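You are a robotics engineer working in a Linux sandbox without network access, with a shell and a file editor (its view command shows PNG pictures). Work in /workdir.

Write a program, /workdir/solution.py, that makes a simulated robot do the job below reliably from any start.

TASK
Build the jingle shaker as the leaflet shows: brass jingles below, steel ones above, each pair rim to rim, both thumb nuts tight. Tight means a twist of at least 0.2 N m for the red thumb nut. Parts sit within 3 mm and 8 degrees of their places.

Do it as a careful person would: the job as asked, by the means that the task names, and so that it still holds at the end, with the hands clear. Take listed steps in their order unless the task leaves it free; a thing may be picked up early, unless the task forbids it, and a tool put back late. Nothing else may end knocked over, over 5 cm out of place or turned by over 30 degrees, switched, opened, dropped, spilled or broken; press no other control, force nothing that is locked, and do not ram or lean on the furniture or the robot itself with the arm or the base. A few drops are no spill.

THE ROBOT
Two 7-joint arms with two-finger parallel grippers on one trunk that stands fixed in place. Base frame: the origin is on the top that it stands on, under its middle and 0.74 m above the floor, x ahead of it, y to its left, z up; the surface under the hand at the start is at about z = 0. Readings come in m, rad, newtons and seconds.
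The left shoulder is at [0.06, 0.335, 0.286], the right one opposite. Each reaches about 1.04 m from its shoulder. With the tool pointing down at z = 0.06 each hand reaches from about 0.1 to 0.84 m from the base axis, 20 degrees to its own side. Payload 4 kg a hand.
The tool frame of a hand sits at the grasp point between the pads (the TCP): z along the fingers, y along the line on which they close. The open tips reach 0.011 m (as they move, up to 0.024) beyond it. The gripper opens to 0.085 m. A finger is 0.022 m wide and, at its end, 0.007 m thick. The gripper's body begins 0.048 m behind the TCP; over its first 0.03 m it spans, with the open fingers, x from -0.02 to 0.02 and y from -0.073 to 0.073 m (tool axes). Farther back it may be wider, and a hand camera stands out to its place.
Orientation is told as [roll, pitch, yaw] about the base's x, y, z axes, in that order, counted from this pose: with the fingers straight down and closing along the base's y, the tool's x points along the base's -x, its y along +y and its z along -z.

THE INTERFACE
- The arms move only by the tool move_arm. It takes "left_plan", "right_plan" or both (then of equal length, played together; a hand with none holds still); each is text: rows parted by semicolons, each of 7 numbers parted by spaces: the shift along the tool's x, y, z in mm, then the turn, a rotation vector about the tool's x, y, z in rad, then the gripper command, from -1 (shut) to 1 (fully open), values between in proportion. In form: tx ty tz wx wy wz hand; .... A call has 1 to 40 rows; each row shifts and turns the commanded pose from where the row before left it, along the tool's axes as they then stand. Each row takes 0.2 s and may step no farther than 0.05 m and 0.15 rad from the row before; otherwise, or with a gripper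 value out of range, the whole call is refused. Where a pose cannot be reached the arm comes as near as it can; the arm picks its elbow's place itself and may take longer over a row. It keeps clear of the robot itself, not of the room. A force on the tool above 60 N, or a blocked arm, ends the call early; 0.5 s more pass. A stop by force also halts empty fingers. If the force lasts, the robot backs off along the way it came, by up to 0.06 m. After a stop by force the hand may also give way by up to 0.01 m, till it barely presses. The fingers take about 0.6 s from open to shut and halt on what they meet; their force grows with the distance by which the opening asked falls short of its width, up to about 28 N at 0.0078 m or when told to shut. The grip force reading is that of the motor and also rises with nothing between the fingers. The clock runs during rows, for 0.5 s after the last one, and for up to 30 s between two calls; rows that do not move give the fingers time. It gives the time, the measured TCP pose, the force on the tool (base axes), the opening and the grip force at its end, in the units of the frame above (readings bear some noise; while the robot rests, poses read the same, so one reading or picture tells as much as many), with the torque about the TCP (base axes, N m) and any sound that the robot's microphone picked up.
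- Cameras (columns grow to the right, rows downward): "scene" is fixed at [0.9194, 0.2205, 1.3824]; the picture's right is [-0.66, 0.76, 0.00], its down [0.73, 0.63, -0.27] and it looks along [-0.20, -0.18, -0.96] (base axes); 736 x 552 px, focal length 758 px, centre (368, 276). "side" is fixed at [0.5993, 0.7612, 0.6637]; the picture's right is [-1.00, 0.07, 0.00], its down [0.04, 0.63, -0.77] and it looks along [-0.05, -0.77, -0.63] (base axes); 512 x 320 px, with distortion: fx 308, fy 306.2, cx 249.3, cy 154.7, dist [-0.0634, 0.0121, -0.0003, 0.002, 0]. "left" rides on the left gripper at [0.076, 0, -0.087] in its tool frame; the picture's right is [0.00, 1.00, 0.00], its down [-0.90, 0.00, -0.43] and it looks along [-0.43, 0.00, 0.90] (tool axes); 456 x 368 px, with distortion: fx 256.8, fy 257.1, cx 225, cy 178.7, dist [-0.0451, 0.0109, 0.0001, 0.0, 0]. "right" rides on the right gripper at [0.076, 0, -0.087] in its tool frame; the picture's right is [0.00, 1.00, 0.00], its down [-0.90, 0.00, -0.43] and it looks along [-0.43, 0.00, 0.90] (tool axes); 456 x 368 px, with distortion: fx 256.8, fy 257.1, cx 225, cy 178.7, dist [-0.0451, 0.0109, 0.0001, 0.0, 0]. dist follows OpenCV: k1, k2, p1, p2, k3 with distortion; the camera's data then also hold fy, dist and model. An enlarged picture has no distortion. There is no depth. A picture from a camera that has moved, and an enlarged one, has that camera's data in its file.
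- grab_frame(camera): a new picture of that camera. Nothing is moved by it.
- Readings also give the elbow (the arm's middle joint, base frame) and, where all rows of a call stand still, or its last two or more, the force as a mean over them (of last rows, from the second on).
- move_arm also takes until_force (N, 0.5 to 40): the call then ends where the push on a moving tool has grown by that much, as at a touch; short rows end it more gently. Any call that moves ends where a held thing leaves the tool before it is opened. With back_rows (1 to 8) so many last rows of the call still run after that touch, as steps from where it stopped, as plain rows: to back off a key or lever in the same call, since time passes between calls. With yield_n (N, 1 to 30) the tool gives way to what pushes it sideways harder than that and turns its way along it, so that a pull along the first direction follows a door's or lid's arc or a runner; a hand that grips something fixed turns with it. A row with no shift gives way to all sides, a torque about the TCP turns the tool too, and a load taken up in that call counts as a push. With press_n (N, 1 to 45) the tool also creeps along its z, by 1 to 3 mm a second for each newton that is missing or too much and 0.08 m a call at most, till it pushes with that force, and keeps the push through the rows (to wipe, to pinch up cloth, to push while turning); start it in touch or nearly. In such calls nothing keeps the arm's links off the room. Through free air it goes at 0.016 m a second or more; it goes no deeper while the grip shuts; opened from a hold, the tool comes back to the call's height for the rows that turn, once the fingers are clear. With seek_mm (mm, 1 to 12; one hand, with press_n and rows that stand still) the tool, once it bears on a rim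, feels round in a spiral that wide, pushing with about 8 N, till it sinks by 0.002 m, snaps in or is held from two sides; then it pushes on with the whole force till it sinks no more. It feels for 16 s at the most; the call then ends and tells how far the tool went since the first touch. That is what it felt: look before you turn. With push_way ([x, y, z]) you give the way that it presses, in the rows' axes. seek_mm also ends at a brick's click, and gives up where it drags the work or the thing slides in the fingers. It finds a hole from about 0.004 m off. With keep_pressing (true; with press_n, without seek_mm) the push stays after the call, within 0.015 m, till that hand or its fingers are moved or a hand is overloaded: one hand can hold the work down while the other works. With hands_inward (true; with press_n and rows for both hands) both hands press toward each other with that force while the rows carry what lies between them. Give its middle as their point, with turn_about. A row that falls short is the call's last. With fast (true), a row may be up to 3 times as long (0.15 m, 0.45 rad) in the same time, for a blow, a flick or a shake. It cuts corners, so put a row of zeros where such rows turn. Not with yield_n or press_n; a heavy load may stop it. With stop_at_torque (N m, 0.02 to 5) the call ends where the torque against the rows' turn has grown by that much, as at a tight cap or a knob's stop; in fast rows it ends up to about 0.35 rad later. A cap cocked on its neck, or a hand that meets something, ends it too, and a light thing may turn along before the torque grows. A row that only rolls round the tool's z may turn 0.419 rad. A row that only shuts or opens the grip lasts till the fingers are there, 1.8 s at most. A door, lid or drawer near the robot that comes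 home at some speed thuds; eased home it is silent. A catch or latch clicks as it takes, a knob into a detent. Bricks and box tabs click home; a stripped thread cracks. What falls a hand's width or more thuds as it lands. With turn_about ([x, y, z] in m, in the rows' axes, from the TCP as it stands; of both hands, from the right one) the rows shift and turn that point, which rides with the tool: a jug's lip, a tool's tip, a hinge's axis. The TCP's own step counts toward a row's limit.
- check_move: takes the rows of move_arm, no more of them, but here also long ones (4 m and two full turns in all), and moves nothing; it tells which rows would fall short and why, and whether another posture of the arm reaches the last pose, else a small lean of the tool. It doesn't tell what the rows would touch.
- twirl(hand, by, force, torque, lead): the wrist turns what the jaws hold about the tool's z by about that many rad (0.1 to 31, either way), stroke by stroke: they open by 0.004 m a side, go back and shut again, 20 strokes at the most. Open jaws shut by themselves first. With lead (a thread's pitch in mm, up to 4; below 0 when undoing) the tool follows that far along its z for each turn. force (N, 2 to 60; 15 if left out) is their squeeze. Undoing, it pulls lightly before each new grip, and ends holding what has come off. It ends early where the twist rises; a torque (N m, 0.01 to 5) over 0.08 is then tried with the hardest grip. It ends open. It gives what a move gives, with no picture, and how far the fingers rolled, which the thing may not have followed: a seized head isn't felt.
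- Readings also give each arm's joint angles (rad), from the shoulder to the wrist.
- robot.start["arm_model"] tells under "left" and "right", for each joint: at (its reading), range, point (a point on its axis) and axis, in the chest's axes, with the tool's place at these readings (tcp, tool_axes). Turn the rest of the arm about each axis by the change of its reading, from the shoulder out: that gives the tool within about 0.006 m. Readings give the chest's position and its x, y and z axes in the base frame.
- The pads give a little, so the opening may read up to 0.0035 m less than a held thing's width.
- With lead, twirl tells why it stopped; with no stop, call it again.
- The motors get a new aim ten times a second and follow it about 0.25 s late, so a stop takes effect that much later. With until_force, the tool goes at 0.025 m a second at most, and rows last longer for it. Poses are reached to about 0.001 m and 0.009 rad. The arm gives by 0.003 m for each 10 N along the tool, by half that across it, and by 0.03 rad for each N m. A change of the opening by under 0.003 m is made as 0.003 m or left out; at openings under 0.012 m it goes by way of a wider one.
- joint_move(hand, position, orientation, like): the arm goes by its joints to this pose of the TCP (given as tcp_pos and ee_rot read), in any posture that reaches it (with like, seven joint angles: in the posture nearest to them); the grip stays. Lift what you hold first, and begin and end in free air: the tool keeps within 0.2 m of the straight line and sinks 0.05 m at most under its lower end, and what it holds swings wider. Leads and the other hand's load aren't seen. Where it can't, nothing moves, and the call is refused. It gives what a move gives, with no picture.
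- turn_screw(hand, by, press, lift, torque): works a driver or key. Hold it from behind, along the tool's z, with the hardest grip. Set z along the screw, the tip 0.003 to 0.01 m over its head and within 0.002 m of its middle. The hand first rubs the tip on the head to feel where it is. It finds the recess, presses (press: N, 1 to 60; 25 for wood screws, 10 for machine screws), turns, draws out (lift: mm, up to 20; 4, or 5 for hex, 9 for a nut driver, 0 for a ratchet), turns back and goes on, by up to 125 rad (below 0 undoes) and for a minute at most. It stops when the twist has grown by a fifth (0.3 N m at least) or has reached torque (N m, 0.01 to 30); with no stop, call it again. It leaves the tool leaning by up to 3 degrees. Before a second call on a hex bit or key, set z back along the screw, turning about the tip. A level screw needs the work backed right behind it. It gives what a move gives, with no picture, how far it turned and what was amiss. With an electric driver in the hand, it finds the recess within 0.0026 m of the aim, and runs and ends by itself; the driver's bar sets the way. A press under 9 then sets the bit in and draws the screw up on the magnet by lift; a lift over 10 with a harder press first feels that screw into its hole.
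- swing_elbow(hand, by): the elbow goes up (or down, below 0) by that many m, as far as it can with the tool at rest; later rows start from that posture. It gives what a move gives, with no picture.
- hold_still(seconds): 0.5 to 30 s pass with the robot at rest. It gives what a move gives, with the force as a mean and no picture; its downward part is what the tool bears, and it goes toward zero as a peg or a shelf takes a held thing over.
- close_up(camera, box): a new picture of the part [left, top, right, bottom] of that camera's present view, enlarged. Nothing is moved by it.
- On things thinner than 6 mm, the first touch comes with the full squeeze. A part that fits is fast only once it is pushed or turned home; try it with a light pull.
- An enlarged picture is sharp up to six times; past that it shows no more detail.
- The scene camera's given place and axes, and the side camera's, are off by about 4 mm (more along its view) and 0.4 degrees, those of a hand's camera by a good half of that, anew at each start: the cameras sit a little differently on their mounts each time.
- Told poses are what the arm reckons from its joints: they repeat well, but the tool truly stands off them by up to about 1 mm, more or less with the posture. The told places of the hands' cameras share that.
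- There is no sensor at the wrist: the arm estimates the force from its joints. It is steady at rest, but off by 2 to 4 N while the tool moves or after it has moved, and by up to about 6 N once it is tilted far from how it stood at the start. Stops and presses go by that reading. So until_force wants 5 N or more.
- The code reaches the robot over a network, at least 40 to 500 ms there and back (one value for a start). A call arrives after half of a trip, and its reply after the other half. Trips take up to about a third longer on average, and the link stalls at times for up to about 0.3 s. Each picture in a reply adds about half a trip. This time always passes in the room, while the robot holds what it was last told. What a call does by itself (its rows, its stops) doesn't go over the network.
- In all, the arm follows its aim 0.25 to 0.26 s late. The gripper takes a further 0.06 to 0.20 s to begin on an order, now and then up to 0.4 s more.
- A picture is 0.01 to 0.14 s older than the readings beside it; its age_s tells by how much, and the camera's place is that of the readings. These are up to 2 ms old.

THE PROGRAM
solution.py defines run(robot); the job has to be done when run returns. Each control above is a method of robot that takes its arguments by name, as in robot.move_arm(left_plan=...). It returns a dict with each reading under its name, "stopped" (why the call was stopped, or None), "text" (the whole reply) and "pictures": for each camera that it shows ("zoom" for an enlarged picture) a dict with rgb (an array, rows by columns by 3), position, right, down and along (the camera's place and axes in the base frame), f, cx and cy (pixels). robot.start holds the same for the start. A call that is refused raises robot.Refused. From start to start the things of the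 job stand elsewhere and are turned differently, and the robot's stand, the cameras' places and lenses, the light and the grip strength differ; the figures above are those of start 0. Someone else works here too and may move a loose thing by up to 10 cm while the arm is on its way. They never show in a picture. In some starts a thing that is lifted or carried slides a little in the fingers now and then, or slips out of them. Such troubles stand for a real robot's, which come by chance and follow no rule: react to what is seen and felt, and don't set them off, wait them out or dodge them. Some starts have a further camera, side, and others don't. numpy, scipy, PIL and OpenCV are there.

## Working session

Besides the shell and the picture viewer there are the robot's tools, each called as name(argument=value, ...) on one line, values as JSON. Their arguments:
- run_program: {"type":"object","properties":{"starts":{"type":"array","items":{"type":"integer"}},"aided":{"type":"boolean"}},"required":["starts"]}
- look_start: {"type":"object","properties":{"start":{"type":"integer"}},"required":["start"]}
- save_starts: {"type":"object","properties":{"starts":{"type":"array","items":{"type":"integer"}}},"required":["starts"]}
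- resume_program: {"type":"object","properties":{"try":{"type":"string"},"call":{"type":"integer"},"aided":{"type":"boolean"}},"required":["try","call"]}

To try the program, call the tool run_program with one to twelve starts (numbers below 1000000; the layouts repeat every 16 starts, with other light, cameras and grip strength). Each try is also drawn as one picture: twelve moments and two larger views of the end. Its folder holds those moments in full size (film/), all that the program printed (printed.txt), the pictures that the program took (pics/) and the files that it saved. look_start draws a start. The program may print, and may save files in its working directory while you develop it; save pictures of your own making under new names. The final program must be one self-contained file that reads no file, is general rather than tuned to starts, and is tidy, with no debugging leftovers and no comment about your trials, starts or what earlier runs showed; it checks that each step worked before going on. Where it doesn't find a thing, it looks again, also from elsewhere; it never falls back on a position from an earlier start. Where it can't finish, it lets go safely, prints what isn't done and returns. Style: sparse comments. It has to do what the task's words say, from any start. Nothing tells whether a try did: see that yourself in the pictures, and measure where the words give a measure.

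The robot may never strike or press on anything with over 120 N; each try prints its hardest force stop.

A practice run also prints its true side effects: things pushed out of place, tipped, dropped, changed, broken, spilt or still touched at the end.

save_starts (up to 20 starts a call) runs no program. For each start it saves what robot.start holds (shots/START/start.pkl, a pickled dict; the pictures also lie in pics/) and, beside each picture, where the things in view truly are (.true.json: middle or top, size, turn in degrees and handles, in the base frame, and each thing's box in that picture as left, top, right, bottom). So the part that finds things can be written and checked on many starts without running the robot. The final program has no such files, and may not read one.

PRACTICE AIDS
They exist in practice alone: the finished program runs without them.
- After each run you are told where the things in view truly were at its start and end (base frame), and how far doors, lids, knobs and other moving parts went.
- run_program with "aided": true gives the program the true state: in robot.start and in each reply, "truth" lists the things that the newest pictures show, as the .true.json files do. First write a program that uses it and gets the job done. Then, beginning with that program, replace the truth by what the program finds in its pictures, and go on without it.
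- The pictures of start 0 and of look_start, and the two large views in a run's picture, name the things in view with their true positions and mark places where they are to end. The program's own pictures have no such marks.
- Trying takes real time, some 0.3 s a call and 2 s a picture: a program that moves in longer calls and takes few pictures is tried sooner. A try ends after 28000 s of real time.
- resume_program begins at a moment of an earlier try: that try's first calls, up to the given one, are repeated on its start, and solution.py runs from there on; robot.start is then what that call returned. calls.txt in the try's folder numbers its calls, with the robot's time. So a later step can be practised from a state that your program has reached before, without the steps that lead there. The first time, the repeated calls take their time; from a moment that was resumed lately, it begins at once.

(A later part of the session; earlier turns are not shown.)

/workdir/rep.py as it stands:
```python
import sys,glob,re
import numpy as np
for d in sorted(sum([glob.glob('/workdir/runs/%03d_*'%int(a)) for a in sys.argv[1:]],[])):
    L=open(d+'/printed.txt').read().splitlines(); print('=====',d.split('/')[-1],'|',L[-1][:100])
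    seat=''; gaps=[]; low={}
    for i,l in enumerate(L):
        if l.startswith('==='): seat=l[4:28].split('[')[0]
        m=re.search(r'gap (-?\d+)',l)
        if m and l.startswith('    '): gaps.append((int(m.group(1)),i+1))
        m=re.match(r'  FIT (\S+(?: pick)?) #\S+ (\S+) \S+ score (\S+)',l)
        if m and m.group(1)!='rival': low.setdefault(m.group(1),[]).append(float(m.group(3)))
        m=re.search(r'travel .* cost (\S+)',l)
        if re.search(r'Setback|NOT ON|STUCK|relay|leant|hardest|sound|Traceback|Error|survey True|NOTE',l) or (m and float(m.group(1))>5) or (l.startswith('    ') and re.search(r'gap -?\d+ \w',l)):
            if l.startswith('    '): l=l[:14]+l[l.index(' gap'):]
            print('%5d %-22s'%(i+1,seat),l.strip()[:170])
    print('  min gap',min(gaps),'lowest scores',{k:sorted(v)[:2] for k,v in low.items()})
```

```bash
cd /workdir && ls && ls src && wc -l src/* && python rep.py 17 2>&1 | head -150; tail -5 /tmp/mem.log
```

```text
build.py
c1.py
c2.py
dev.py
dry.py
ed.py
layouts.pkl
lib0.py
mem.sh
mont.py
ov.py
pics
rep.py
resume.py
runs
s.py
shots
sol.py
solution.py
src
src_v1
start0
t1.py
t2.py
t3.py
t4.py
vis.py
a_base.py
b_view.py
c_shapes.py
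d_arm.py
e_locate.py
f_survey.py
g_plan.py
h_bench.py
i_job.py
z_log.py
   81 src/a_base.py
  156 src/b_view.py
  206 src/c_shapes.py
  161 src/d_arm.py
   76 src/e_locate.py
  125 src/f_survey.py
  106 src/g_plan.py
  194 src/h_bench.py
  456 src/i_job.py
   28 src/z_log.py
 1589 total
===== 017_start0 | The shaker is built and both nuts are tight.
  282 SEAT 7 black spacer    NOT ON True 0.0011 0.0058
  323 SEAT 8 yellow rail     NOT ON False 0.0005 0.066
  563 SEAT 16 black spacer   relay 2.0238 7.534 left [0.01  0.    0.018] 1.5716 [0.6137 0.079  0.01  ] [-0.866  0.5    0.   ]
  585 SEAT 16 black spacer   relay 8.6011 0.0307 right [-0.0064  0.      0.0104] 2.4416 [ 0.4525 -0.0975  0.026 ] [ 0. -0.  1.]
  750 TIGHTEN t 828.4        r 869.8 [  gap 109 stopped in row 4 (right hand): the torque grew by the amount asked; the commanded pose is
  757 TIGHTEN t 828.4        NOTE twists [-0.02  0.03]
  793 TIGHTEN t 828.4        r 973.4 [  gap 110 stopped in row 3 (right hand): the torque grew by the amount asked; the commanded pose is
  800 TIGHTEN t 828.4        NOTE twists [0.24 0.25]
  861 TIGHTEN t 990.8        l 1113.4 [ gap 82 stopped in row 7 (left hand): the torque grew by the amount asked; the commanded pose is n
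  868 TIGHTEN t 990.8        NOTE twists [0.31 0.17]
  min gap (37, 594) lowest scores {'sight_frame': [0.72, 0.72], 'inspect': [0.77, 0.78], 'before pick': [0.75, 0.76], 'hold': [0.71, 0.75], 'post': [0.73, 0.76], 'seat': [0.7, 0.73], 'nut': [0.75, 0.75]}
===== 017_start1 | The shaker is built and both nuts are tight.
    3                        travel left [0.47 0.42 0.39] cost 5.5 6
    5                        travel right [ 0.47 -0.42  0.39] cost 5.8 6
  314 SEAT 8 yellow rail     NOT ON True 0.0004 0.0069
  325 SEAT 8 yellow rail     l 484.7 [0 gap 66 stopped in row 38 (left hand): the force on the tool changed by as much as was asked; the
  327 SEAT 8 yellow rail     NOT ON stopped in row 38 (left hand): the force on the tool changed by as much as was asked; the commanded pose now lies on the row's line, as far along as the tool got 0
  548 SEAT 15 black spacer   l 784.9 [0 gap 75 stopped in row 7 (left hand): the held thing left the tool; the commanded pose is now the
  549 SEAT 15 black spacer   Setback: stopped in row 7 (left hand): the held thing left the tool; the commanded pose is now the measured one
  560 SEAT 15 black spacer   relay 2.5202 8.7112 left [0.01  0.    0.018] 1.5716 [ 0.616  -0.0387  0.01  ] [-0.5    0.866  0.   ]
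  584 SEAT 15 black spacer   relay 8.613 0.0111 right [-0.0052  0.      0.0095] 2.5916 [ 0.495  -0.1175  0.026 ] [-0.  0.  1.]
  627 SEAT 15 black spacer   NOT ON True 0.0003 0.004
  649 SEAT 16 black spacer   relay 2.5242 8.7106 left [0.01  0.    0.018] 1.5716 [ 0.616  -0.0387  0.01  ] [-0.5    0.866  0.   ]
  673 SEAT 16 black spacer   relay 8.6267 0.0157 right [-0.0052  0.      0.0095] 2.5916 [ 0.4975 -0.1175  0.026 ] [-0.  0.  1.]
  734 SEAT 17 green rail     l 1096.5 [ gap 83 stopped in row 12 (left hand): the held thing left the tool; the commanded pose is now the {'heard': 'thud'}
  735 SEAT 17 green rail     Setback: stopped in row 12 (left hand): the held thing left the tool; the commanded pose is now the measured one
  765 SEAT 17 green rail     NOT ON True 0.0005 0.0351
  797 SEAT 18 red nut        l 1197.7 [ gap 78 stopped in row 8 (left hand): the held thing left the tool; the commanded pose is now the  {'heard': 'thud'}
  798 SEAT 18 red nut        Setback: stopped in row 8 (left hand): the held thing left the tool; the commanded pose is now the measured one
  898 TIGHTEN t 1282.1       r 1368.1 [ gap 73 stopped in row 7 (right hand): the torque grew by the amount asked; the commanded pose is
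  905 TIGHTEN t 1282.1       NOTE twists [-0.09 -0.03]
  923 TIGHTEN t 1282.1       r 1425.1 [ gap 85 stopped in row 4 (right hand): the torque grew by the amount asked; the commanded pose is
  930 TIGHTEN t 1282.1       NOTE twists [-0.04  0.05]
  946 TIGHTEN t 1282.1       r 1475.7 [ gap 89 stopped in row 2 (right hand): the torque grew by the amount asked; the commanded pose is
  957 TIGHTEN t 1282.1       r 1499.0 [ gap 87 stopped in row 7 (right hand): the torque grew by the amount asked; the commanded pose is
  959 TIGHTEN t 1282.1       NOTE twists [0.   0.09 0.11 0.34]
 1020 TIGHTEN t 1506.8       l 1658.5 [ gap 75 stopped in row 7 (left hand): the torque grew by the amount asked; the commanded pose is n
 1022 TIGHTEN t 1506.8       l 1663.8 [ gap 68 stopped in row 6 (left hand): the torque grew by the amount asked; the commanded pose is n
 1025 TIGHTEN t 1506.8       l 1669.7 [ gap 68 stopped in row 5 (left hand): the torque grew by the amount asked; the commanded pose is n
 1027 TIGHTEN t 1506.8       NOTE twists [0.34 0.34]
  min gap (43, 574) lowest scores {'sight_frame': [0.7, 0.72], 'inspect': [0.71, 0.74], 'before pick': [0.68, 0.73], 'hold': [0.7, 0.72], 'post': [0.73, 0.77], 'seat': [0.69, 0.7], 'nut': [0.72, 0.72]}
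===== 017_start11 | Not done. Parts not put on: red nut. Nuts not tight: 2.
    5                        travel right [ 0.47 -0.42  0.39] cost 7.9 6
  262 SEAT 7 black spacer    relay 2.3411 11.015 left [0.01  0.    0.018] 1.5716 [ 0.4912 -0.149   0.01  ] [-0.866 -0.5    0.   ]
  286 SEAT 7 black spacer    relay 6.9536 0.1243 left [0.0084 0.     0.0126] 2.1416 [0.68  0.04  0.026] [-0.  0.  1.]
  653 SEAT 18 red nut        Setback: the fingers did not close on the nut
  683 SEAT 18 red nut        NOT ON True 0.001 0.0124
  722 SEAT 19 red nut        NOT ON True 0.0018 0.0109
  751 SEAT 19 red nut        survey True None False
  752 SEAT 19 red nut        Setback: the frame is not to be seen
  754 SEAT 19 red nut        l 893.5 [0 gap 123 stopped in row 19 (left hand): the force on the tool passed its limit at 72 N (the reading
  755 SEAT 19 red nut        Setback: stopped in row 19 (left hand): the force on the tool passed its limit at 72 N (the readings are from after the stop); the commanded pose is now the measured one
  758 SEAT 19 red nut        l 901.2 [0 gap 123 stopped in row 5 (left hand): the force on the tool passed its limit at 90 N (the readings
  759 SEAT 19 red nut        Setback: stopped in row 5 (left hand): the force on the tool passed its limit at 90 N (the readings are from after the stop); the commanded pose is now the measured one
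  762 SEAT 19 red nut        l 908.5 [0 gap 123 stopped in row 5 (left hand): the force on the tool passed its limit at 92 N (the readings
  763 SEAT 19 red nut        Setback: stopped in row 5 (left hand): the force on the tool passed its limit at 92 N (the readings are from after the stop); the commanded pose is now the measured one
  766 SEAT 19 red nut        l 915.7 [0 gap 122 stopped in row 5 (left hand): the force on the tool passed its limit at 91 N (the readings
  767 SEAT 19 red nut        Setback: stopped in row 5 (left hand): the force on the tool passed its limit at 91 N (the readings are from after the stop); the commanded pose is now the measured one
  770 SEAT 19 red nut        l 922.9 [0 gap 122 stopped in row 5 (left hand): the force on the tool passed its limit at 82 N (the readings
  771 SEAT 19 red nut        Setback: stopped in row 5 (left hand): the force on the tool passed its limit at 82 N (the readings are from after the stop); the commanded pose is now the measured one
  774 SEAT 19 red nut        l 929.9 [0 gap 122 stopped in row 5 (left hand): the force on the tool passed its limit at 88 N (the readings
  775 SEAT 19 red nut        Setback: stopped in row 5 (left hand): the force on the tool passed its limit at 88 N (the readings are from after the stop); the commanded pose is now the measured one
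  778 SEAT 19 red nut        l 937.2 [0 gap 122 stopped in row 5 (left hand): the force on the tool passed its limit at 89 N (the readings
  781 SEAT 19 red nut        l 944.2 [0 gap 121 stopped in row 5 (left hand): the force on the tool passed its limit at 85 N (the readings
  784 SEAT 19 red nut        l 951.6 [0 gap 121 stopped in row 5 (left hand): the force on the tool passed its limit at 86 N (the readings
  min gap (33, 221) lowest scores {'sight_frame': [0.34, 0.64], 'inspect': [0.76, 0.78], 'before pick': [0.71, 0.74], 'hold': [0.71, 0.72], 'post': [0.72, 0.76], 'seat': [0.56, 0.62]}
===== 017_start12 | Not done. Parts not put on: red nut. Nuts not tight: 2.
    5                        travel right [ 0.47 -0.42  0.39] cost 6.5 6
  307 SEAT 8 yellow rail     l 327.3 [  gap 61 stopped in row 20 (left hand): the held thing left the tool; the commanded pose is now the {'heard': 'thud'}
  308 SEAT 8 yellow rail     Setback: stopped in row 20 (left hand): the held thing left the tool; the commanded pose is now the measured one
  579 SEAT 16 black spacer   NOT ON False 0.0025 0.0096
  690 SEAT 19 red nut        survey True (0.7704867720603943, array([ 0.505, -0.16 ,  0.   ]), 3.05) True
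  696 SEAT 19 red nut        Setback: no red nut is to be found
  735 SEAT 19 red nut        survey True (0.7700892090797424, array([ 0.505, -0.16 ,  0.   ]), 3.05) True
  741 SEAT 19 red nut        Setback: no red nut is to be found
  780 SEAT 19 red nut        survey True (0.7733309268951416, array([ 0.505, -0.16 ,  0.   ]), 3.05) True
  786 SEAT 19 red nut        Setback: no red nut is to be found
  825 SEAT 19 red nut        survey True (0.7703608870506287, array([ 0.505, -0.16 ,  0.   ]), 3.05) True
  831 SEAT 19 red nut        Setback: no red nut is to be found
  870 SEAT 19 red nut        survey True (0.7723446488380432, array([ 0.505, -0.16 ,  0.   ]), 3.05) True
  876 SEAT 19 red nut        Setback: no red nut is to be found
  915 SEAT 19 red nut        survey True (0.7714657187461853, array([ 0.505, -0.16 ,  0.   ]), 3.05) True
  921 SEAT 19 red nut        Setback: no red nut is to be found
  960 SEAT 19 red nut        survey True (0.7715411186218262, array([ 0.505, -0.16 ,  0.   ]), 3.05) True
  966 SEAT 19 red nut        Setback: no red nut is to be found
  min gap (41, 637) lowest scores {'sight_frame': [0.71, 0.74], 'inspect': [0.47, 0.47], 'before pick': [0.75, 0.75], 'hold': [0.72, 0.73], 'post': [0.74, 0.74], 'seat': [0.66, 0.66]}
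===== 017_start2 | Not done. Parts not put on: red nut. Nuts not tight: 2.
  541 SEAT 16 black spacer   relay 2.4799 7.2643 left [0.01  0.    0.018] 1.5716 [ 0.576  -0.0813  0.01  ] [-0.5   -0.866  0.   ]
  565 SEAT 16 black spacer   relay 7.2239 0.0119 left [-0.0052  0.      0.0095] 2.5916 [0.405 0.07  0.026] [0. 0. 1.]
  710 SEAT 19 red nut        survey True (0.883328378200531, array([ 0.4975, -0.095 ,  0.    ]), 1.655) True
  716 SEAT 19 red nut        Setback: no red nut is to be found
  755 SEAT 19 red nut        survey True (0.8831632137298584, array([ 0.4975, -0.095 ,  0.    ]), 1.655) True
  761 SEAT 19 red nut        Setback: no red nut is to be found
  800 SEAT 19 red nut        survey True (0.8839659094810486, array([ 0.4975, -0.095 ,  0.    ]), 1.655) True
  806 SEAT 19 red nut        Setback: no red nut is to be found
  845 SEAT 19 red nut        survey True (0.8831692934036255, array([ 0.4975, -0.095 ,  0.    ]), 1.655) True
  851 SEAT 19 red nut        Setback: no red nut is to be found
  890 SEAT 19 red nut        survey True (0.8835088014602661, array([ 0.4975, -0.095 ,  0.    ]), 1.655) True
  896 SEAT 19 red nut        Setback: no red nut is to be found
  935 SEAT 19 red nut        survey True (0.8822429180145264, array([ 0.4975, -0.095 ,  0.    ]), 1.655) True
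  941 SEAT 19 red nut        Setback: no red nut is to be found
  980 SEAT 19 red nut        survey True (0.8832152485847473, array([ 0.4975, -0.095 ,  0.    ]), 1.655) True
  986 SEAT 19 red nut        Setback: no red nut is to be found
  min gap (29, 657) lowest scores {'sight_frame': [0.67, 0.68], 'inspect': [0.45, 0.45], 'before pick': [0.77, 0.78], 'hold': [0.76, 0.77], 'post': [0.73, 0.77], 'seat': [0.67, 0.73]}
===== 017_start4 | Not done. Parts not put on: none. Nuts not tight: 1.
    5                        travel right [ 0.47 -0.42  0.39] cost 6.3 6
  544 SEAT 16 black spacer   relay 2.3687 10.3562 left [0.01  0.    0.018] 1.5716 [0.5737 0.0915 0.01  ] [-0.866  0.5    0.   ]
  566 SEAT 16 black spacer   relay 10.4995 0.0328 right [-0.0064  0.      0.0104] 2.4416 [ 0.39   -0.0075  0.026 ] [-0.  0.  1.]
  578 SEAT 16 black spacer   r 747.8 [0 gap 38 stopped in row 30 (right hand): the held thing left the tool; the commanded pose is now th {'heard': 'thud'}
  579 SEAT 16 black spacer   Setback: stopped in row 30 (right hand): the held thing left the tool; the commanded pose is now the measured one
  595 SEAT 16 black spacer   relay 2.1764 8.4876 left [0.01  0.    0.018] 1.5716 [0.625 0.078 0.01 ] [0. 1. 0.]
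  619 SEAT 16 black spacer   relay 9.1791 0.0366 left [0.0084 0.     0.0126] 2.1416 [ 0.5925 -0.0025  0.026 ] [-0.  0.  1.]
  711 SEAT 18 red nut        l 954.4 [0 gap 118 stopped in row 1 (left hand): the held thing left the tool; the commanded pose is now the
  712 SEAT 18 red nut        Setback: stopped in row 1 (left hand): the held thing left the tool; the commanded pose is now the measured one
  759 SEAT 19 red nut        Setback: the fingers met something beside the nut
  828 TIGHTEN t 1068.3       r 1137.3 [ gap 65 stopped in row 5 (right hand): the torque grew by the amount asked; the commanded pose is
  835 TIGHTEN t 1068.3       NOTE twists [0.04 0.  ]
  859 TIGHTEN t 1068.3       r 1208.2 [ gap 66 stopped in row 4 (right hand): the torque grew by the amount asked; the commanded pose is
  866 TIGHTEN t 1068.3       NOTE twists [ 0.03 -0.05]
  876 TIGHTEN t 1068.3       r 1235.9 [ gap 65 stopped in row 5 (right hand): the torque grew by the amount asked; the commanded pose is
  883 TIGHTEN t 1068.3       NOTE twists [-0.02 -0.02]
  888 TIGHTEN t 1068.3       Setback: the nut is not tight
  919 TIGHTEN t 1068.3       r 1304.3 [ gap 64 stopped in row 5 (right hand): the torque grew by the amount asked; the commanded pose is
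  926 TIGHTEN t 1068.3       NOTE twists [0.33 0.4 ]
  946 TIGHTEN t 1323.9       r 1343.5 [ gap 55 stopped in row 6 (right hand): the force on the tool changed by as much as was asked; the
  947 TIGHTEN t 1323.9       Setback: the fingers met something at the handle
  966 TIGHTEN t 1323.9       Setback: the fingers met something at the handle
  968 TIGHTEN t 1323.9       Setback: the right arm did not get where it was sent
  min gap (24, 574) lowest scores {'sight_frame': [0.66, 0.69], 'inspect': [0.32, 0.35], 'before pick': [0.75, 0.77], 'hold': [0.73, 0.74], 'post': [0.73, 0.74], 'seat': [0.65, 0.69], 'nut': [0.76, 0.79]}
===== 017_start5 | The shaker is built and both nuts are tight.
    5                        travel right [ 0.47 -0.42  0.39] cost 5.5 6
  258 SEAT 6 black spacer    NOT ON True 0.0011 0.0358
  329 SEAT 8 yellow rail     NOT ON False 0.0002 0.0484
  648 SEAT 18 red nut        NOT ON True 0.0005 0.0024
  755 TIGHTEN t 723.7        l 853.2 [  gap 41 stopped in row 4 (left hand): the torque grew by the amount asked; the commanded pose is n
  760 TIGHTEN t 723.7        l 862.7 [  gap 42 stopped in row 5 (left hand): the torque grew by the amount asked; the commanded pose is n
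  762 TIGHTEN t 723.7        NOTE twists [0.15 0.34]
  795 TIGHTEN t 868.3        r 908.5 [  gap 113 stopped in row 6 (right hand): the torque grew by the amount asked; the commanded pose is
  802 TIGHTEN t 868.3        NOTE twists [0.   0.01]
  820 TIGHTEN t 868.3        r 957.1 [  gap 112 stopped in row 6 (right hand): the torque grew by the amount asked; the commanded pose is
  827 TIGHTEN t 868.3        NOTE twists [-0.01 -0.01]
  853 TIGHTEN t 868.3        r 1032.5 [ gap 107 stopped in row 6 (right hand): the torque grew by the amount asked; the commanded pose is
  875 TIGHTEN t 868.3        NOTE twists [0.14 0.15 0.12 0.19 0.18 0.14 0.24]
  883 TIGHTEN t 868.3        r 1084.7 [ gap 135  {'the right upper arm leant on something, up to 11 N': ''}
  min gap (29, 342) lowest scores {'sight_frame': [0.69, 0.7], 'inspect': [0.77, 0.8], 'before pick': [0.74, 0.78], 'hold': [0.71, 0.76], 'post': [0.75, 0.75], 'seat': [0.64, 0.71], 'nut': [0.74, 0.77]}
===== 017_start8 | The shaker is built and both nuts are tight.
  239 SEAT 6 black spacer    relay 2.2206 9.2791 left [0.01  0.    0.018] 1.5716 [0.6075 0.053  0.01  ] [0. 1. 0.]
  261 SEAT 6 black spacer    relay 12.5223 0.0373 right [0.0091 0.     0.0139] 1.9916 [0.5725 0.1175 0.026 ] [-0. -0.  1.]
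  606 SEAT 16 black spacer   NOT ON False 0.0027 0.0107tail: cannot open '/tmp/mem.log' for reading: No such file or directory
```

```bash
cd /workdir && cat src/a_base.py src/b_view.py src/c_shapes.py
```

```text
"""Builds the jingle shaker: finds each part by camera, threads it on its post and tightens the nuts."""

import contextlib
import copy
import functools
import itertools
from dataclasses import dataclass

import cv2
import numpy as np
from scipy import ndimage
from scipy.spatial.distance import cdist
from scipy.spatial.transform import Rotation

EYE3 = np.eye(3)
X, Y, UP = EYE3
FLAT = np.array([1.0, 1.0, 0.0])
DOWN = np.diag([-1.0, 1.0, -1.0])


class Setback(Exception):
    """A step did not work and may be tried again."""


def unit(v):
    v = np.asarray(v, float)
    return v / (np.linalg.norm(v, axis=-1, keepdims=True) + 1e-12)


def size(v):
    return float(np.linalg.norm(v))


def dot(a, b):
    return (a * b).sum(-1)


def over(value, limit, scale):
    """A penalty that grows as a value passes its limit."""
    return (np.maximum(value - limit, 0) / scale) ** 2


def turn(v):
    return Rotation.from_rotvec(v).as_matrix()


def rotvec(R):
    return Rotation.from_matrix(R).as_rotvec()


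def swing(a, b):
    """The shortest rotation vector that takes direction a to b."""
    axis = np.cross(a, b)
    return unit(axis) * np.arctan2(size(axis), a @ b)


def heading(a):
    return np.array([np.cos(a), np.sin(a), 0.0])


def bearing(v):
    return float(np.arctan2(v[1], v[0]))


def wrap(a):
    return (a + np.pi) % (2 * np.pi) - np.pi


def tool(yaw, pitch=0.0):
    """A hand's axes; a positive pitch raises its camera."""
    return turn(UP * yaw) @ turn(Y * pitch) @ DOWN


def yaw_and_lean(R):
    lean = swing(-UP, R[:, 2])
    return bearing(-turn(-lean) @ R[:, 0]), lean


def tip_reach(width):
    """How far the fingertips stand beyond the TCP."""
    return float(np.sqrt(0.0572 ** 2 - (width / 2 - 0.0053) ** 2) - 0.033)
class View:
    """A picture with its camera; `mount` is the camera's mounting error in its own axes."""

    def __init__(self, picture, mount=np.zeros(6)):
        self.rgb = np.asarray(picture["rgb"], np.float32)
        self.h, self.w = self.rgb.shape[:2]
        u, _, vt = np.linalg.svd(np.column_stack([picture["right"], picture["down"], picture["along"]]))
        self.told_p, self.told_R = np.array(picture["position"], float), u @ vt
        self.f = np.array([picture["f"], picture.get("fy", picture["f"])], float)
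        self.c = np.array([picture["cx"], picture["cy"]], float) - 0.5
        self.dist = np.array(picture.get("dist", np.zeros(5)), float)
        self.hidden = np.zeros((self.h, self.w), np.float32)
        self.remount(mount)

    def remount(self, mount):
        self.mount = np.array(mount, float)
        self.p = self.told_p + self.told_R @ mount[:3]
        self.R = self.told_R @ turn(mount[3:])

    def bend(self, q):
        if not self.dist.any():
            return q
        k1, k2, p1, p2, k3 = self.dist
        x, y = q[..., 0], q[..., 1]
        r = np.minimum(x * x + y * y, 2.0)
        return np.stack([x * k + 2 * p1 * x * y + p2 * (r + 2 * x * x),
                         y * k + 2 * p2 * x * y + p1 * (r + 2 * y * y)], -1)

    def px(self, points):
        q = (np.asarray(points, float) - self.p) @ self.R
        return self.bend(q[..., :2] / np.maximum(q[..., 2:], 1e-3)) * self.f + self.c

    def slopes(self, points):
        """Pixels moved per metre along each base axis, for each point."""
        return np.stack([self.px(points + 1e-5 * e) - self.px(points) for e in EYE3], -1) * 1e5

    def scale(self, point):
        return self.f[0] / max((point - self.p) @ self.R[:, 2], 1e-3)

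    def slide(self, point, z):
        """Where the line of sight through a point is at height z."""
        return self.p + (point - self.p) * (z - self.p[2]) / (point[2] - self.p[2])

    def sample(self, image, uv):
        flat = np.clip(uv, -1e4, 1e4).astype(np.float32).reshape(-1, 2)
        n = len(flat)
        flat = np.concatenate([flat, np.zeros((-n % 1024 or 1024, 2), np.float32)]).reshape(-1, 1024, 2)
        out = cv2.remap(image, flat, None, cv2.INTER_LINEAR, borderMode=cv2.BORDER_REPLICATE)
        return out.reshape(-1, *image.shape[2:])[:n].reshape(*uv.shape[:-1], *image.shape[2:])

    def shows(self, uv):
        inside = ((uv >= 2) & (uv <= [self.w - 3, self.h - 3])).all(-1)
        return inside & (self.sample(self.hidden, uv) < 0.5)

    def without(self, clouds):
        """The same view with the hull of each cloud of points masked out."""
        view = copy.copy(self)
        view.hidden = self.hidden.copy()
        for cloud in clouds:
            ahead = cloud[(cloud - self.p) @ self.R[:, 2] > 0.02]
            if len(ahead) > 2:
                hull = cv2.convexHull(np.clip(np.rint(self.px(ahead)), -2e4, 2e4).astype(np.int32))
                cv2.fillConvexPoly(view.hidden, hull, 1.0)
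        return view

    def edge_maps(self):
        """Edge strength for eight directions of the edge's normal."""
        smooth = cv2.GaussianBlur(self.rgb, (0, 0), 1.0)
        gx, gy = (cv2.Sobel(smooth, -1, *d, ksize=1) / 2 for d in ((1, 0), (0, 1)))
        raw = [contrast(gx * np.cos(a) + gy * np.sin(a), smooth) for a in np.arange(8, dtype=np.float32) * np.pi / 8]
        maps = [np.maximum(raw[k] - raw[k - 4] - 0.3, 0) for k in range(8)]
        maps = [cv2.GaussianBlur(m / (m + 2.0), (0, 0), 1.2) for m in maps]
        return np.array([m - 0.5 * cv2.blur(m, (15, 15)) for m in maps], np.float32)


def contrast(gradient, colour):
    shade = gradient.mean(-1, keepdims=True)
    return np.sqrt(shade[..., 0] ** 2 + 3 * ((gradient - shade) ** 2).sum(-1)) * 130 / (colour.mean(-1) + 40)


def project_edges(view, body):
    """A body's edge points that show in a view, with their pixels, slopes and normals."""
    points, tangents = body.edges(view.p)
    shown = view.shows(view.px(points))
    points, slopes = points[shown], view.slopes(points[shown])
    along = unit(np.einsum("nij,nj->ni", slopes, tangents[shown]))
    return points, view.px(points), slopes, along[:, ::-1] * [-1, 1]


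def match(view, body, span, axes=EYE3):
    """The body shifted, along the first two axes, to where its edges lie best on the picture's."""
    _, uv, slopes, normals = project_edges(view, body)
    if len(uv) < 20:
        return body.placed(score=0.0)
    ticks = np.linspace(-span, span, 2 * int(min(span * view.scale(body.p) / 1.5, 32)) + 3)
    grid = np.stack(np.meshgrid(ticks, ticks), -1).reshape(-1, 2)
    at = np.rint(uv[..., None] + slopes @ axes[:, :2] @ grid.T).astype(np.int32)
    direction = np.rint(np.arctan2(normals[:, 1], normals[:, 0]) * 8 / np.pi).astype(int) % 8
    hits = view.edge_maps[direction[:, None], np.clip(at[:, 1], 0, view.h - 1), np.clip(at[:, 0], 0, view.w - 1)]
    score = hits.mean(0) * (1 - 0.05 * (grid ** 2).sum(1) / span ** 2)
    return body.placed(body.p + axes[:, :2] @ grid[score.argmax()], score=float(score.max()))


def profiles(view, uv, normals, reach):
    """Edge strength along each normal, from -reach to reach pixels."""
    at = uv[:, None] + np.arange(-reach - 3, reach + 4)[None, :, None] * normals[:, None]
    along = (normals[:, ::-1] * [-1, 1])[:, None]
    colour = sum(view.sample(view.rgb, at + k * along) for k in (-2, -1, 0, 1, 2)) / 5
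    gradient = ndimage.gaussian_filter1d(colour, 0.9, axis=1, order=1, mode="nearest")
    return (contrast(gradient, colour) * view.shows(at))[:, 3:-3]


def peaks(strength, expected, width):
    """Offset and strength of the best edge near the expected offset."""
    reach = strength.shape[1] // 2
    offsets = np.arange(-reach, reach + 1)
    top = np.zeros_like(strength, bool)
    top[:, 1:-1] = (strength[:, 1:-1] > strength[:, :-2]) & (strength[:, 1:-1] >= strength[:, 2:])
    score = top * strength / (strength + 6) * np.exp(-0.5 * ((offsets - expected[:, None]) / width) ** 2)
    i, k = np.arange(len(strength)), np.clip(score.argmax(1), 1, 2 * reach - 1)
    a, b, c = strength[i, k - 1], strength[i, k], strength[i, k + 1]
    return offsets[k] + np.clip(0.5 * (a - c) / np.minimum(a - 2 * b + c, -1e-6), -0.5, 0.5), b * top[i, k]


def refine(views, body, shift, spin, axes=EYE3, widths=(3.0, 2.0, 1.5), remount=False):
    """Robust fit of a body's edges, its score being the share that is met.

    `shift` and `spin` tell how well the pose is known along and about the axes; with `remount`
    the camera's mounting is fitted as well."""
    sigma = np.r_[shift * np.ones(3), spin * np.ones(3), remount * np.repeat([0.003, 0.005], 3)]
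    x, fitted, mount = np.zeros(12), body, views[0].mount
    for width in widths:
        strength, J = [], []
        for view in views:
            points, uv, slopes, normals = project_edges(view, fitted)
            g = np.einsum("ni,nij->nj", normals, slopes)
            J.append(sigma * np.hstack([g @ axes, np.cross(points - fitted.p, g) @ axes,
                                        -g @ view.R, -np.cross(points - view.p, g) @ view.R]))
            strength.append(profiles(view, uv, normals, int(2.5 * width) + 3))
        strength, J, step = np.concatenate(strength), np.concatenate(J), np.zeros(12)
        if len(J) < 20:
            return body.placed(score=0.0)
        for _ in range(5):
            d, g = peaks(strength, J @ step, width)
            w = g / (g + 4) * np.maximum(1 - ((d - J @ step) / (1.5 * width)) ** 2, 0) ** 2
            step = np.linalg.solve(J.T @ (J * w[:, None]) + np.eye(12), J.T @ (w * d) - x)
        x += step
        change = x * sigma
        met = np.exp(-0.5 * (d - J @ step) ** 2) * np.clip(g - 1, 0, 1.5) / 1.5
        fitted = body.placed(body.p + axes @ change[:3], turn(axes @ change[3:6]) @ body.R, float(met.mean()))
        if remount:
            for view in views:
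                view.remount(mount + change[6:])
    return fitted
# Sizes in metres. A part's origin is the middle of its upper face (of the flange, for a jingle);
# the frame's is on the table under the middle pin, with x toward the handle.
PINS, BOLTS = (-0.056, 0.0, 0.056), (-0.108, 0.108)
PIN_TOP, BOLT_TOP, BAR_TOP, TRAY_TOP = 0.089, 0.101, 0.018, 0.009
CROWN = 0.0048


def across(v):
    return np.array([-v[1], v[0], 0.0])


def circle(centre, r, n, middle=0.0, half=np.pi):
    """Points and tangents of a level circle or arc; r may be a function of the angle."""
    def at(a):
        return centre + (r(a) if callable(r) else r) * np.hstack([np.cos(a), np.sin(a), 0 * a])
    angles = middle + half * (2 * (np.arange(n)[:, None] + 0.5) / n - 1)
    return at(angles), unit(at(angles + 1e-4) - at(angles))


def line(a, b, n):
    return a + (np.arange(n)[:, None] + 0.5) / n * (b - a), np.tile(unit(b - a), (n, 1))


def flanks(eye, top, length, r, n):
    """The two outline edges of an upright cylinder."""
    out = (eye - top) * FLAT
    s = r / max(size(out), 1.05 * r)
    sides = [top + r * (s * unit(out) + k * np.sqrt(1 - s * s) * across(unit(out))) for k in (-1, 1)]
    return [line(side, side - length * UP, n) for side in sides]


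def jingle_edges(eye, crown):
    return [circle(0 * UP, 0.022, 56), circle(0 * UP, 0.0188, 40),
            circle(crown * UP, 0.0078, 28), circle(crown * UP, 0.0029, 14)]


def barrel_edges(eye, length, r, bores):
    """Both ends of a cylinder; an end that faces the eye shows its whole rim and its bores."""
    edges = []
    for z, facing in ((0.0, eye[2] > 0.1 * size(eye)), (-length, eye[2] < -length - 0.1 * size(eye))):
        if facing:
            edges += [circle(z * UP, r, 60)] + [circle(z * UP, bore, 30) for bore in bores]
        else:
            edges.append(circle(z * UP, r, 24, bearing(eye), 1.3))
    return edges


def spacer_edges(eye):
    return barrel_edges(eye, 0.026, 0.01, [0.00425]) + flanks(eye, 0 * UP, 0.026, 0.01, 14)


def nut_edges(eye):
    return barrel_edges(eye, 0.0107, lambda a: np.minimum(0.01314 + 0.0005 * np.cos(10 * a), 0.0135),
                        [lambda a: 0.00326 + 0.00011 * np.cos(10 * a)])


def block_edges(eye, x0, x1, half, top, bottom, r, ends=(X, -X)):
    """The outline of a block whose edges are rounded with radius r."""
    edges = []
    for out in (Y, -Y, *ends):
        run, (lo, hi), off = (Y, (-half, half), max(out[0] * x0, out[0] * x1)) if out[0] else (X, (x0, x1), half)
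        heights = [top - r] if eye @ out < off else [bottom + r] if r else [bottom, top]
        for z in heights:
            core = (off - r) * out + z * UP
            normal = unit(np.cross(run, eye - core))
            edge = core + r * normal * np.sign(normal @ out)
            edges.append(line(edge + (lo + r + 0.002) * run, edge + (hi - r - 0.002) * run, int(8 + 130 * (hi - lo))))
    return edges


def rail_edges(eye):
    holes = [circle(s * X, 0.0035 if s in BOLTS else 0.0028, 16) for s in PINS + BOLTS]
    return holes + block_edges(eye, -0.125, 0.125, 0.016, 0.0, -0.01, 0.0)


def post_edges(eye, s):
    top, tip, r, taper = (BOLT_TOP, 0.002, 0.003, 0.0015) if s in BOLTS else (PIN_TOP, 0.0008, 0.002, 0.002)
    apex = s * X + top * UP
    shoulder = apex - taper * UP
    return ([circle(apex, tip, 24 if s in BOLTS else 8), circle(shoulder, r, 14, bearing(apex - eye), 1.35)]
            + flanks(eye, shoulder, 0.012, r, 8) + flanks(eye, shoulder - 0.012 * UP, 0.05, r, 10))


def frame_edges(eye):
    return (block_edges(eye, -0.125, 0.125, 0.023, BAR_TOP, 0.0, 0.003)
            + block_edges(eye, 0.125, 0.215, 0.014, BAR_TOP, 0.0, 0.007, [X])
            + [edge for s in PINS + BOLTS for edge in post_edges(eye, s)])


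def lattice(lo, hi, counts=(2, 2, 2)):
    return np.array(list(itertools.product(*(np.linspace(a, b, n) for a, b, n in zip(lo, hi, counts)))))


def balls(points, r):
    return np.column_stack([points, np.full(len(points), r)])


@dataclass
class Kind:
    edges: object
    half: tuple
    below: float
    above: float = 0.0
    grip: float = 0.0
    gap: float = 0.0


KINDS = {
    "cup": Kind(functools.partial(jingle_edges, crown=-CROWN), (0.022, 0.022), 0.0054, grip=0.0048, gap=0.012),
    "dome": Kind(functools.partial(jingle_edges, crown=CROWN), (0.022, 0.022), 0.0006, CROWN, grip=0.0048, gap=0.012),
    "spacer": Kind(spacer_edges, (0.01, 0.01), 0.026, grip=0.012, gap=0.014),
    "nut": Kind(nut_edges, (0.0135, 0.0135), 0.015, grip=0.010, gap=0.012),
    "rail": Kind(rail_edges, (0.125, 0.016), 0.01, grip=0.0095, gap=0.014),
    "handle": Kind(None, (0.045, 0.014), BAR_TOP, grip=0.015, gap=0.026),
    "frame": Kind(frame_edges, (0.125, 0.023), 0.0, BAR_TOP),
}


class Body:
    """A rigid thing and its pose.

    The frame's `stack` holds the parts on it, in its own axes; the edges of its `marks` count as its own."""

    def __init__(self, kind, p, R=EYE3, colour=None):
        self.kind, self.colour, self.score, self.checked, self.laid = kind, colour, 0.0, False, False
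        self.p, self.R, self.stack, self.marks = np.array(p, float), R, [], []

    @property
    def shape(self):
        return KINDS[self.kind]

    @property
    def tilt(self):
        return size(swing(UP, self.R[:, 2]))

    @property
    def middle(self):
        return self.world(UP * (self.shape.above - self.shape.below) / 2)

    def placed(self, p=None, R=None, score=None):
        body = copy.copy(self)
        body.p, body.R = self.p if p is None else p, self.R if R is None else R
        body.score = self.score if score is None else score
        return body

    def carried(self, p, R):
        """This body's pose in the base frame, given that it is told in the axes at p, R."""
        return self.placed(p + R @ self.p, R @ self.R)

    def within(self, p, R):
        return self.placed((self.p - p) @ R, R.T @ self.R)

    def world(self, points):
        return self.p + points @ self.R.T

    def bounds(self):
        return np.r_[-np.array(self.shape.half), -self.shape.below], np.r_[self.shape.half, self.shape.above]

    def hull(self, margin=0.0):
        lo, hi = self.bounds()
        if hi[0] != hi[1]:
            return self.world(lattice(lo - margin, hi + margin, (12, 2, 2)))
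        return self.world(np.vstack([circle(z * UP, hi[0] + margin, 16)[0] for z in (lo[2] - margin, hi[2] + margin)]))

    def edges(self, eye):
        eye = (eye - self.p) @ self.R
        edges = self.shape.edges(eye) + [mark.edges(eye) for mark in self.marks]
        points, tangents = (np.concatenate(each) for each in zip(*edges))
        seen = np.ones(len(points), bool)
        for part in self.stack:
            near, far = np.sort([(part.p + corner - points) / (eye - points + 1e-12) for corner in part.bounds()], 0)
            seen &= np.maximum(near.max(1), 0.001) > far.min(1)
        return self.world(points[seen]), tangents[seen] @ self.R.T

    def spheres(self):
        """Spheres that fill the body, as rows of centre and radius."""
        if self.kind == "frame":
            local = np.vstack([balls(lattice([-0.116, -0.014, 0.009], [0.116, 0.014, 0.009], (24, 3, 1)), 0.009),
                               balls(lattice([0.13, -0.005, 0.009], [0.206, 0.005, 0.009], (9, 2, 1)), 0.009)]
                              + [balls(line(s * X + BAR_TOP * UP, s * X + top * UP, 14)[0], 0.003)
                                 for posts, top in ((PINS, PIN_TOP), (BOLTS, BOLT_TOP)) for s in posts]
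                              + [part.spheres() for part in self.stack])
        elif self.kind == "rail":
            local = balls(lattice([-0.12, -0.011, -0.005], [0.12, 0.011, -0.005], (25, 3, 1)), 0.005)
        elif self.kind == "spacer":
            local = balls(lattice(-0.019 * UP, -0.007 * UP, (1, 1, 3)), 0.0105)
        elif self.kind == "nut":
            local = balls(circle(-0.006 * UP, 0.0075, 8)[0], 0.0065)
        else:
            local = balls(np.vstack([circle(0 * UP, 0.02, 16)[0], circle(0 * UP, 0.009, 6)[0]]), 0.002)
        return np.column_stack([self.world(local[:, :3]), local[:, 3]])


def hand_boxes(width):
    """Low and high corners of boxes round the hand, in tool axes; the fingers come first."""
    y, tip = width / 2, tip_reach(width)
    finger = np.array([[[-0.011, y, tip - 0.038], [0.011, y + 0.008, tip]],
                       [[-0.009, y + 0.007, tip - 0.03], [0.009, y + 0.014, tip - 0.013]],
                       [[-0.009, y + 0.003, tip - 0.044], [0.009, y + 0.024, tip - 0.028]],
                       [[-0.02, y + 0.003, tip - 0.06], [0.02, y + 0.033, tip - 0.042]]])
    other = np.sort(finger * [1, -1, 1], axis=1)
    return np.vstack([finger, other, [[[-0.02, -0.07, -0.085], [0.02, 0.07, -0.048]],
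                                      [[-0.038, -0.045, -0.16], [0.038, 0.045, -0.078]],
                                      [[-0.046, -0.046, -0.35], [0.046, 0.046, -0.16]],
                                      [[0.03, -0.024, -0.135], [0.112, 0.024, -0.076]],
                                      [[0.03, -0.048, -0.19], [0.085, 0.048, -0.145]]]])
```

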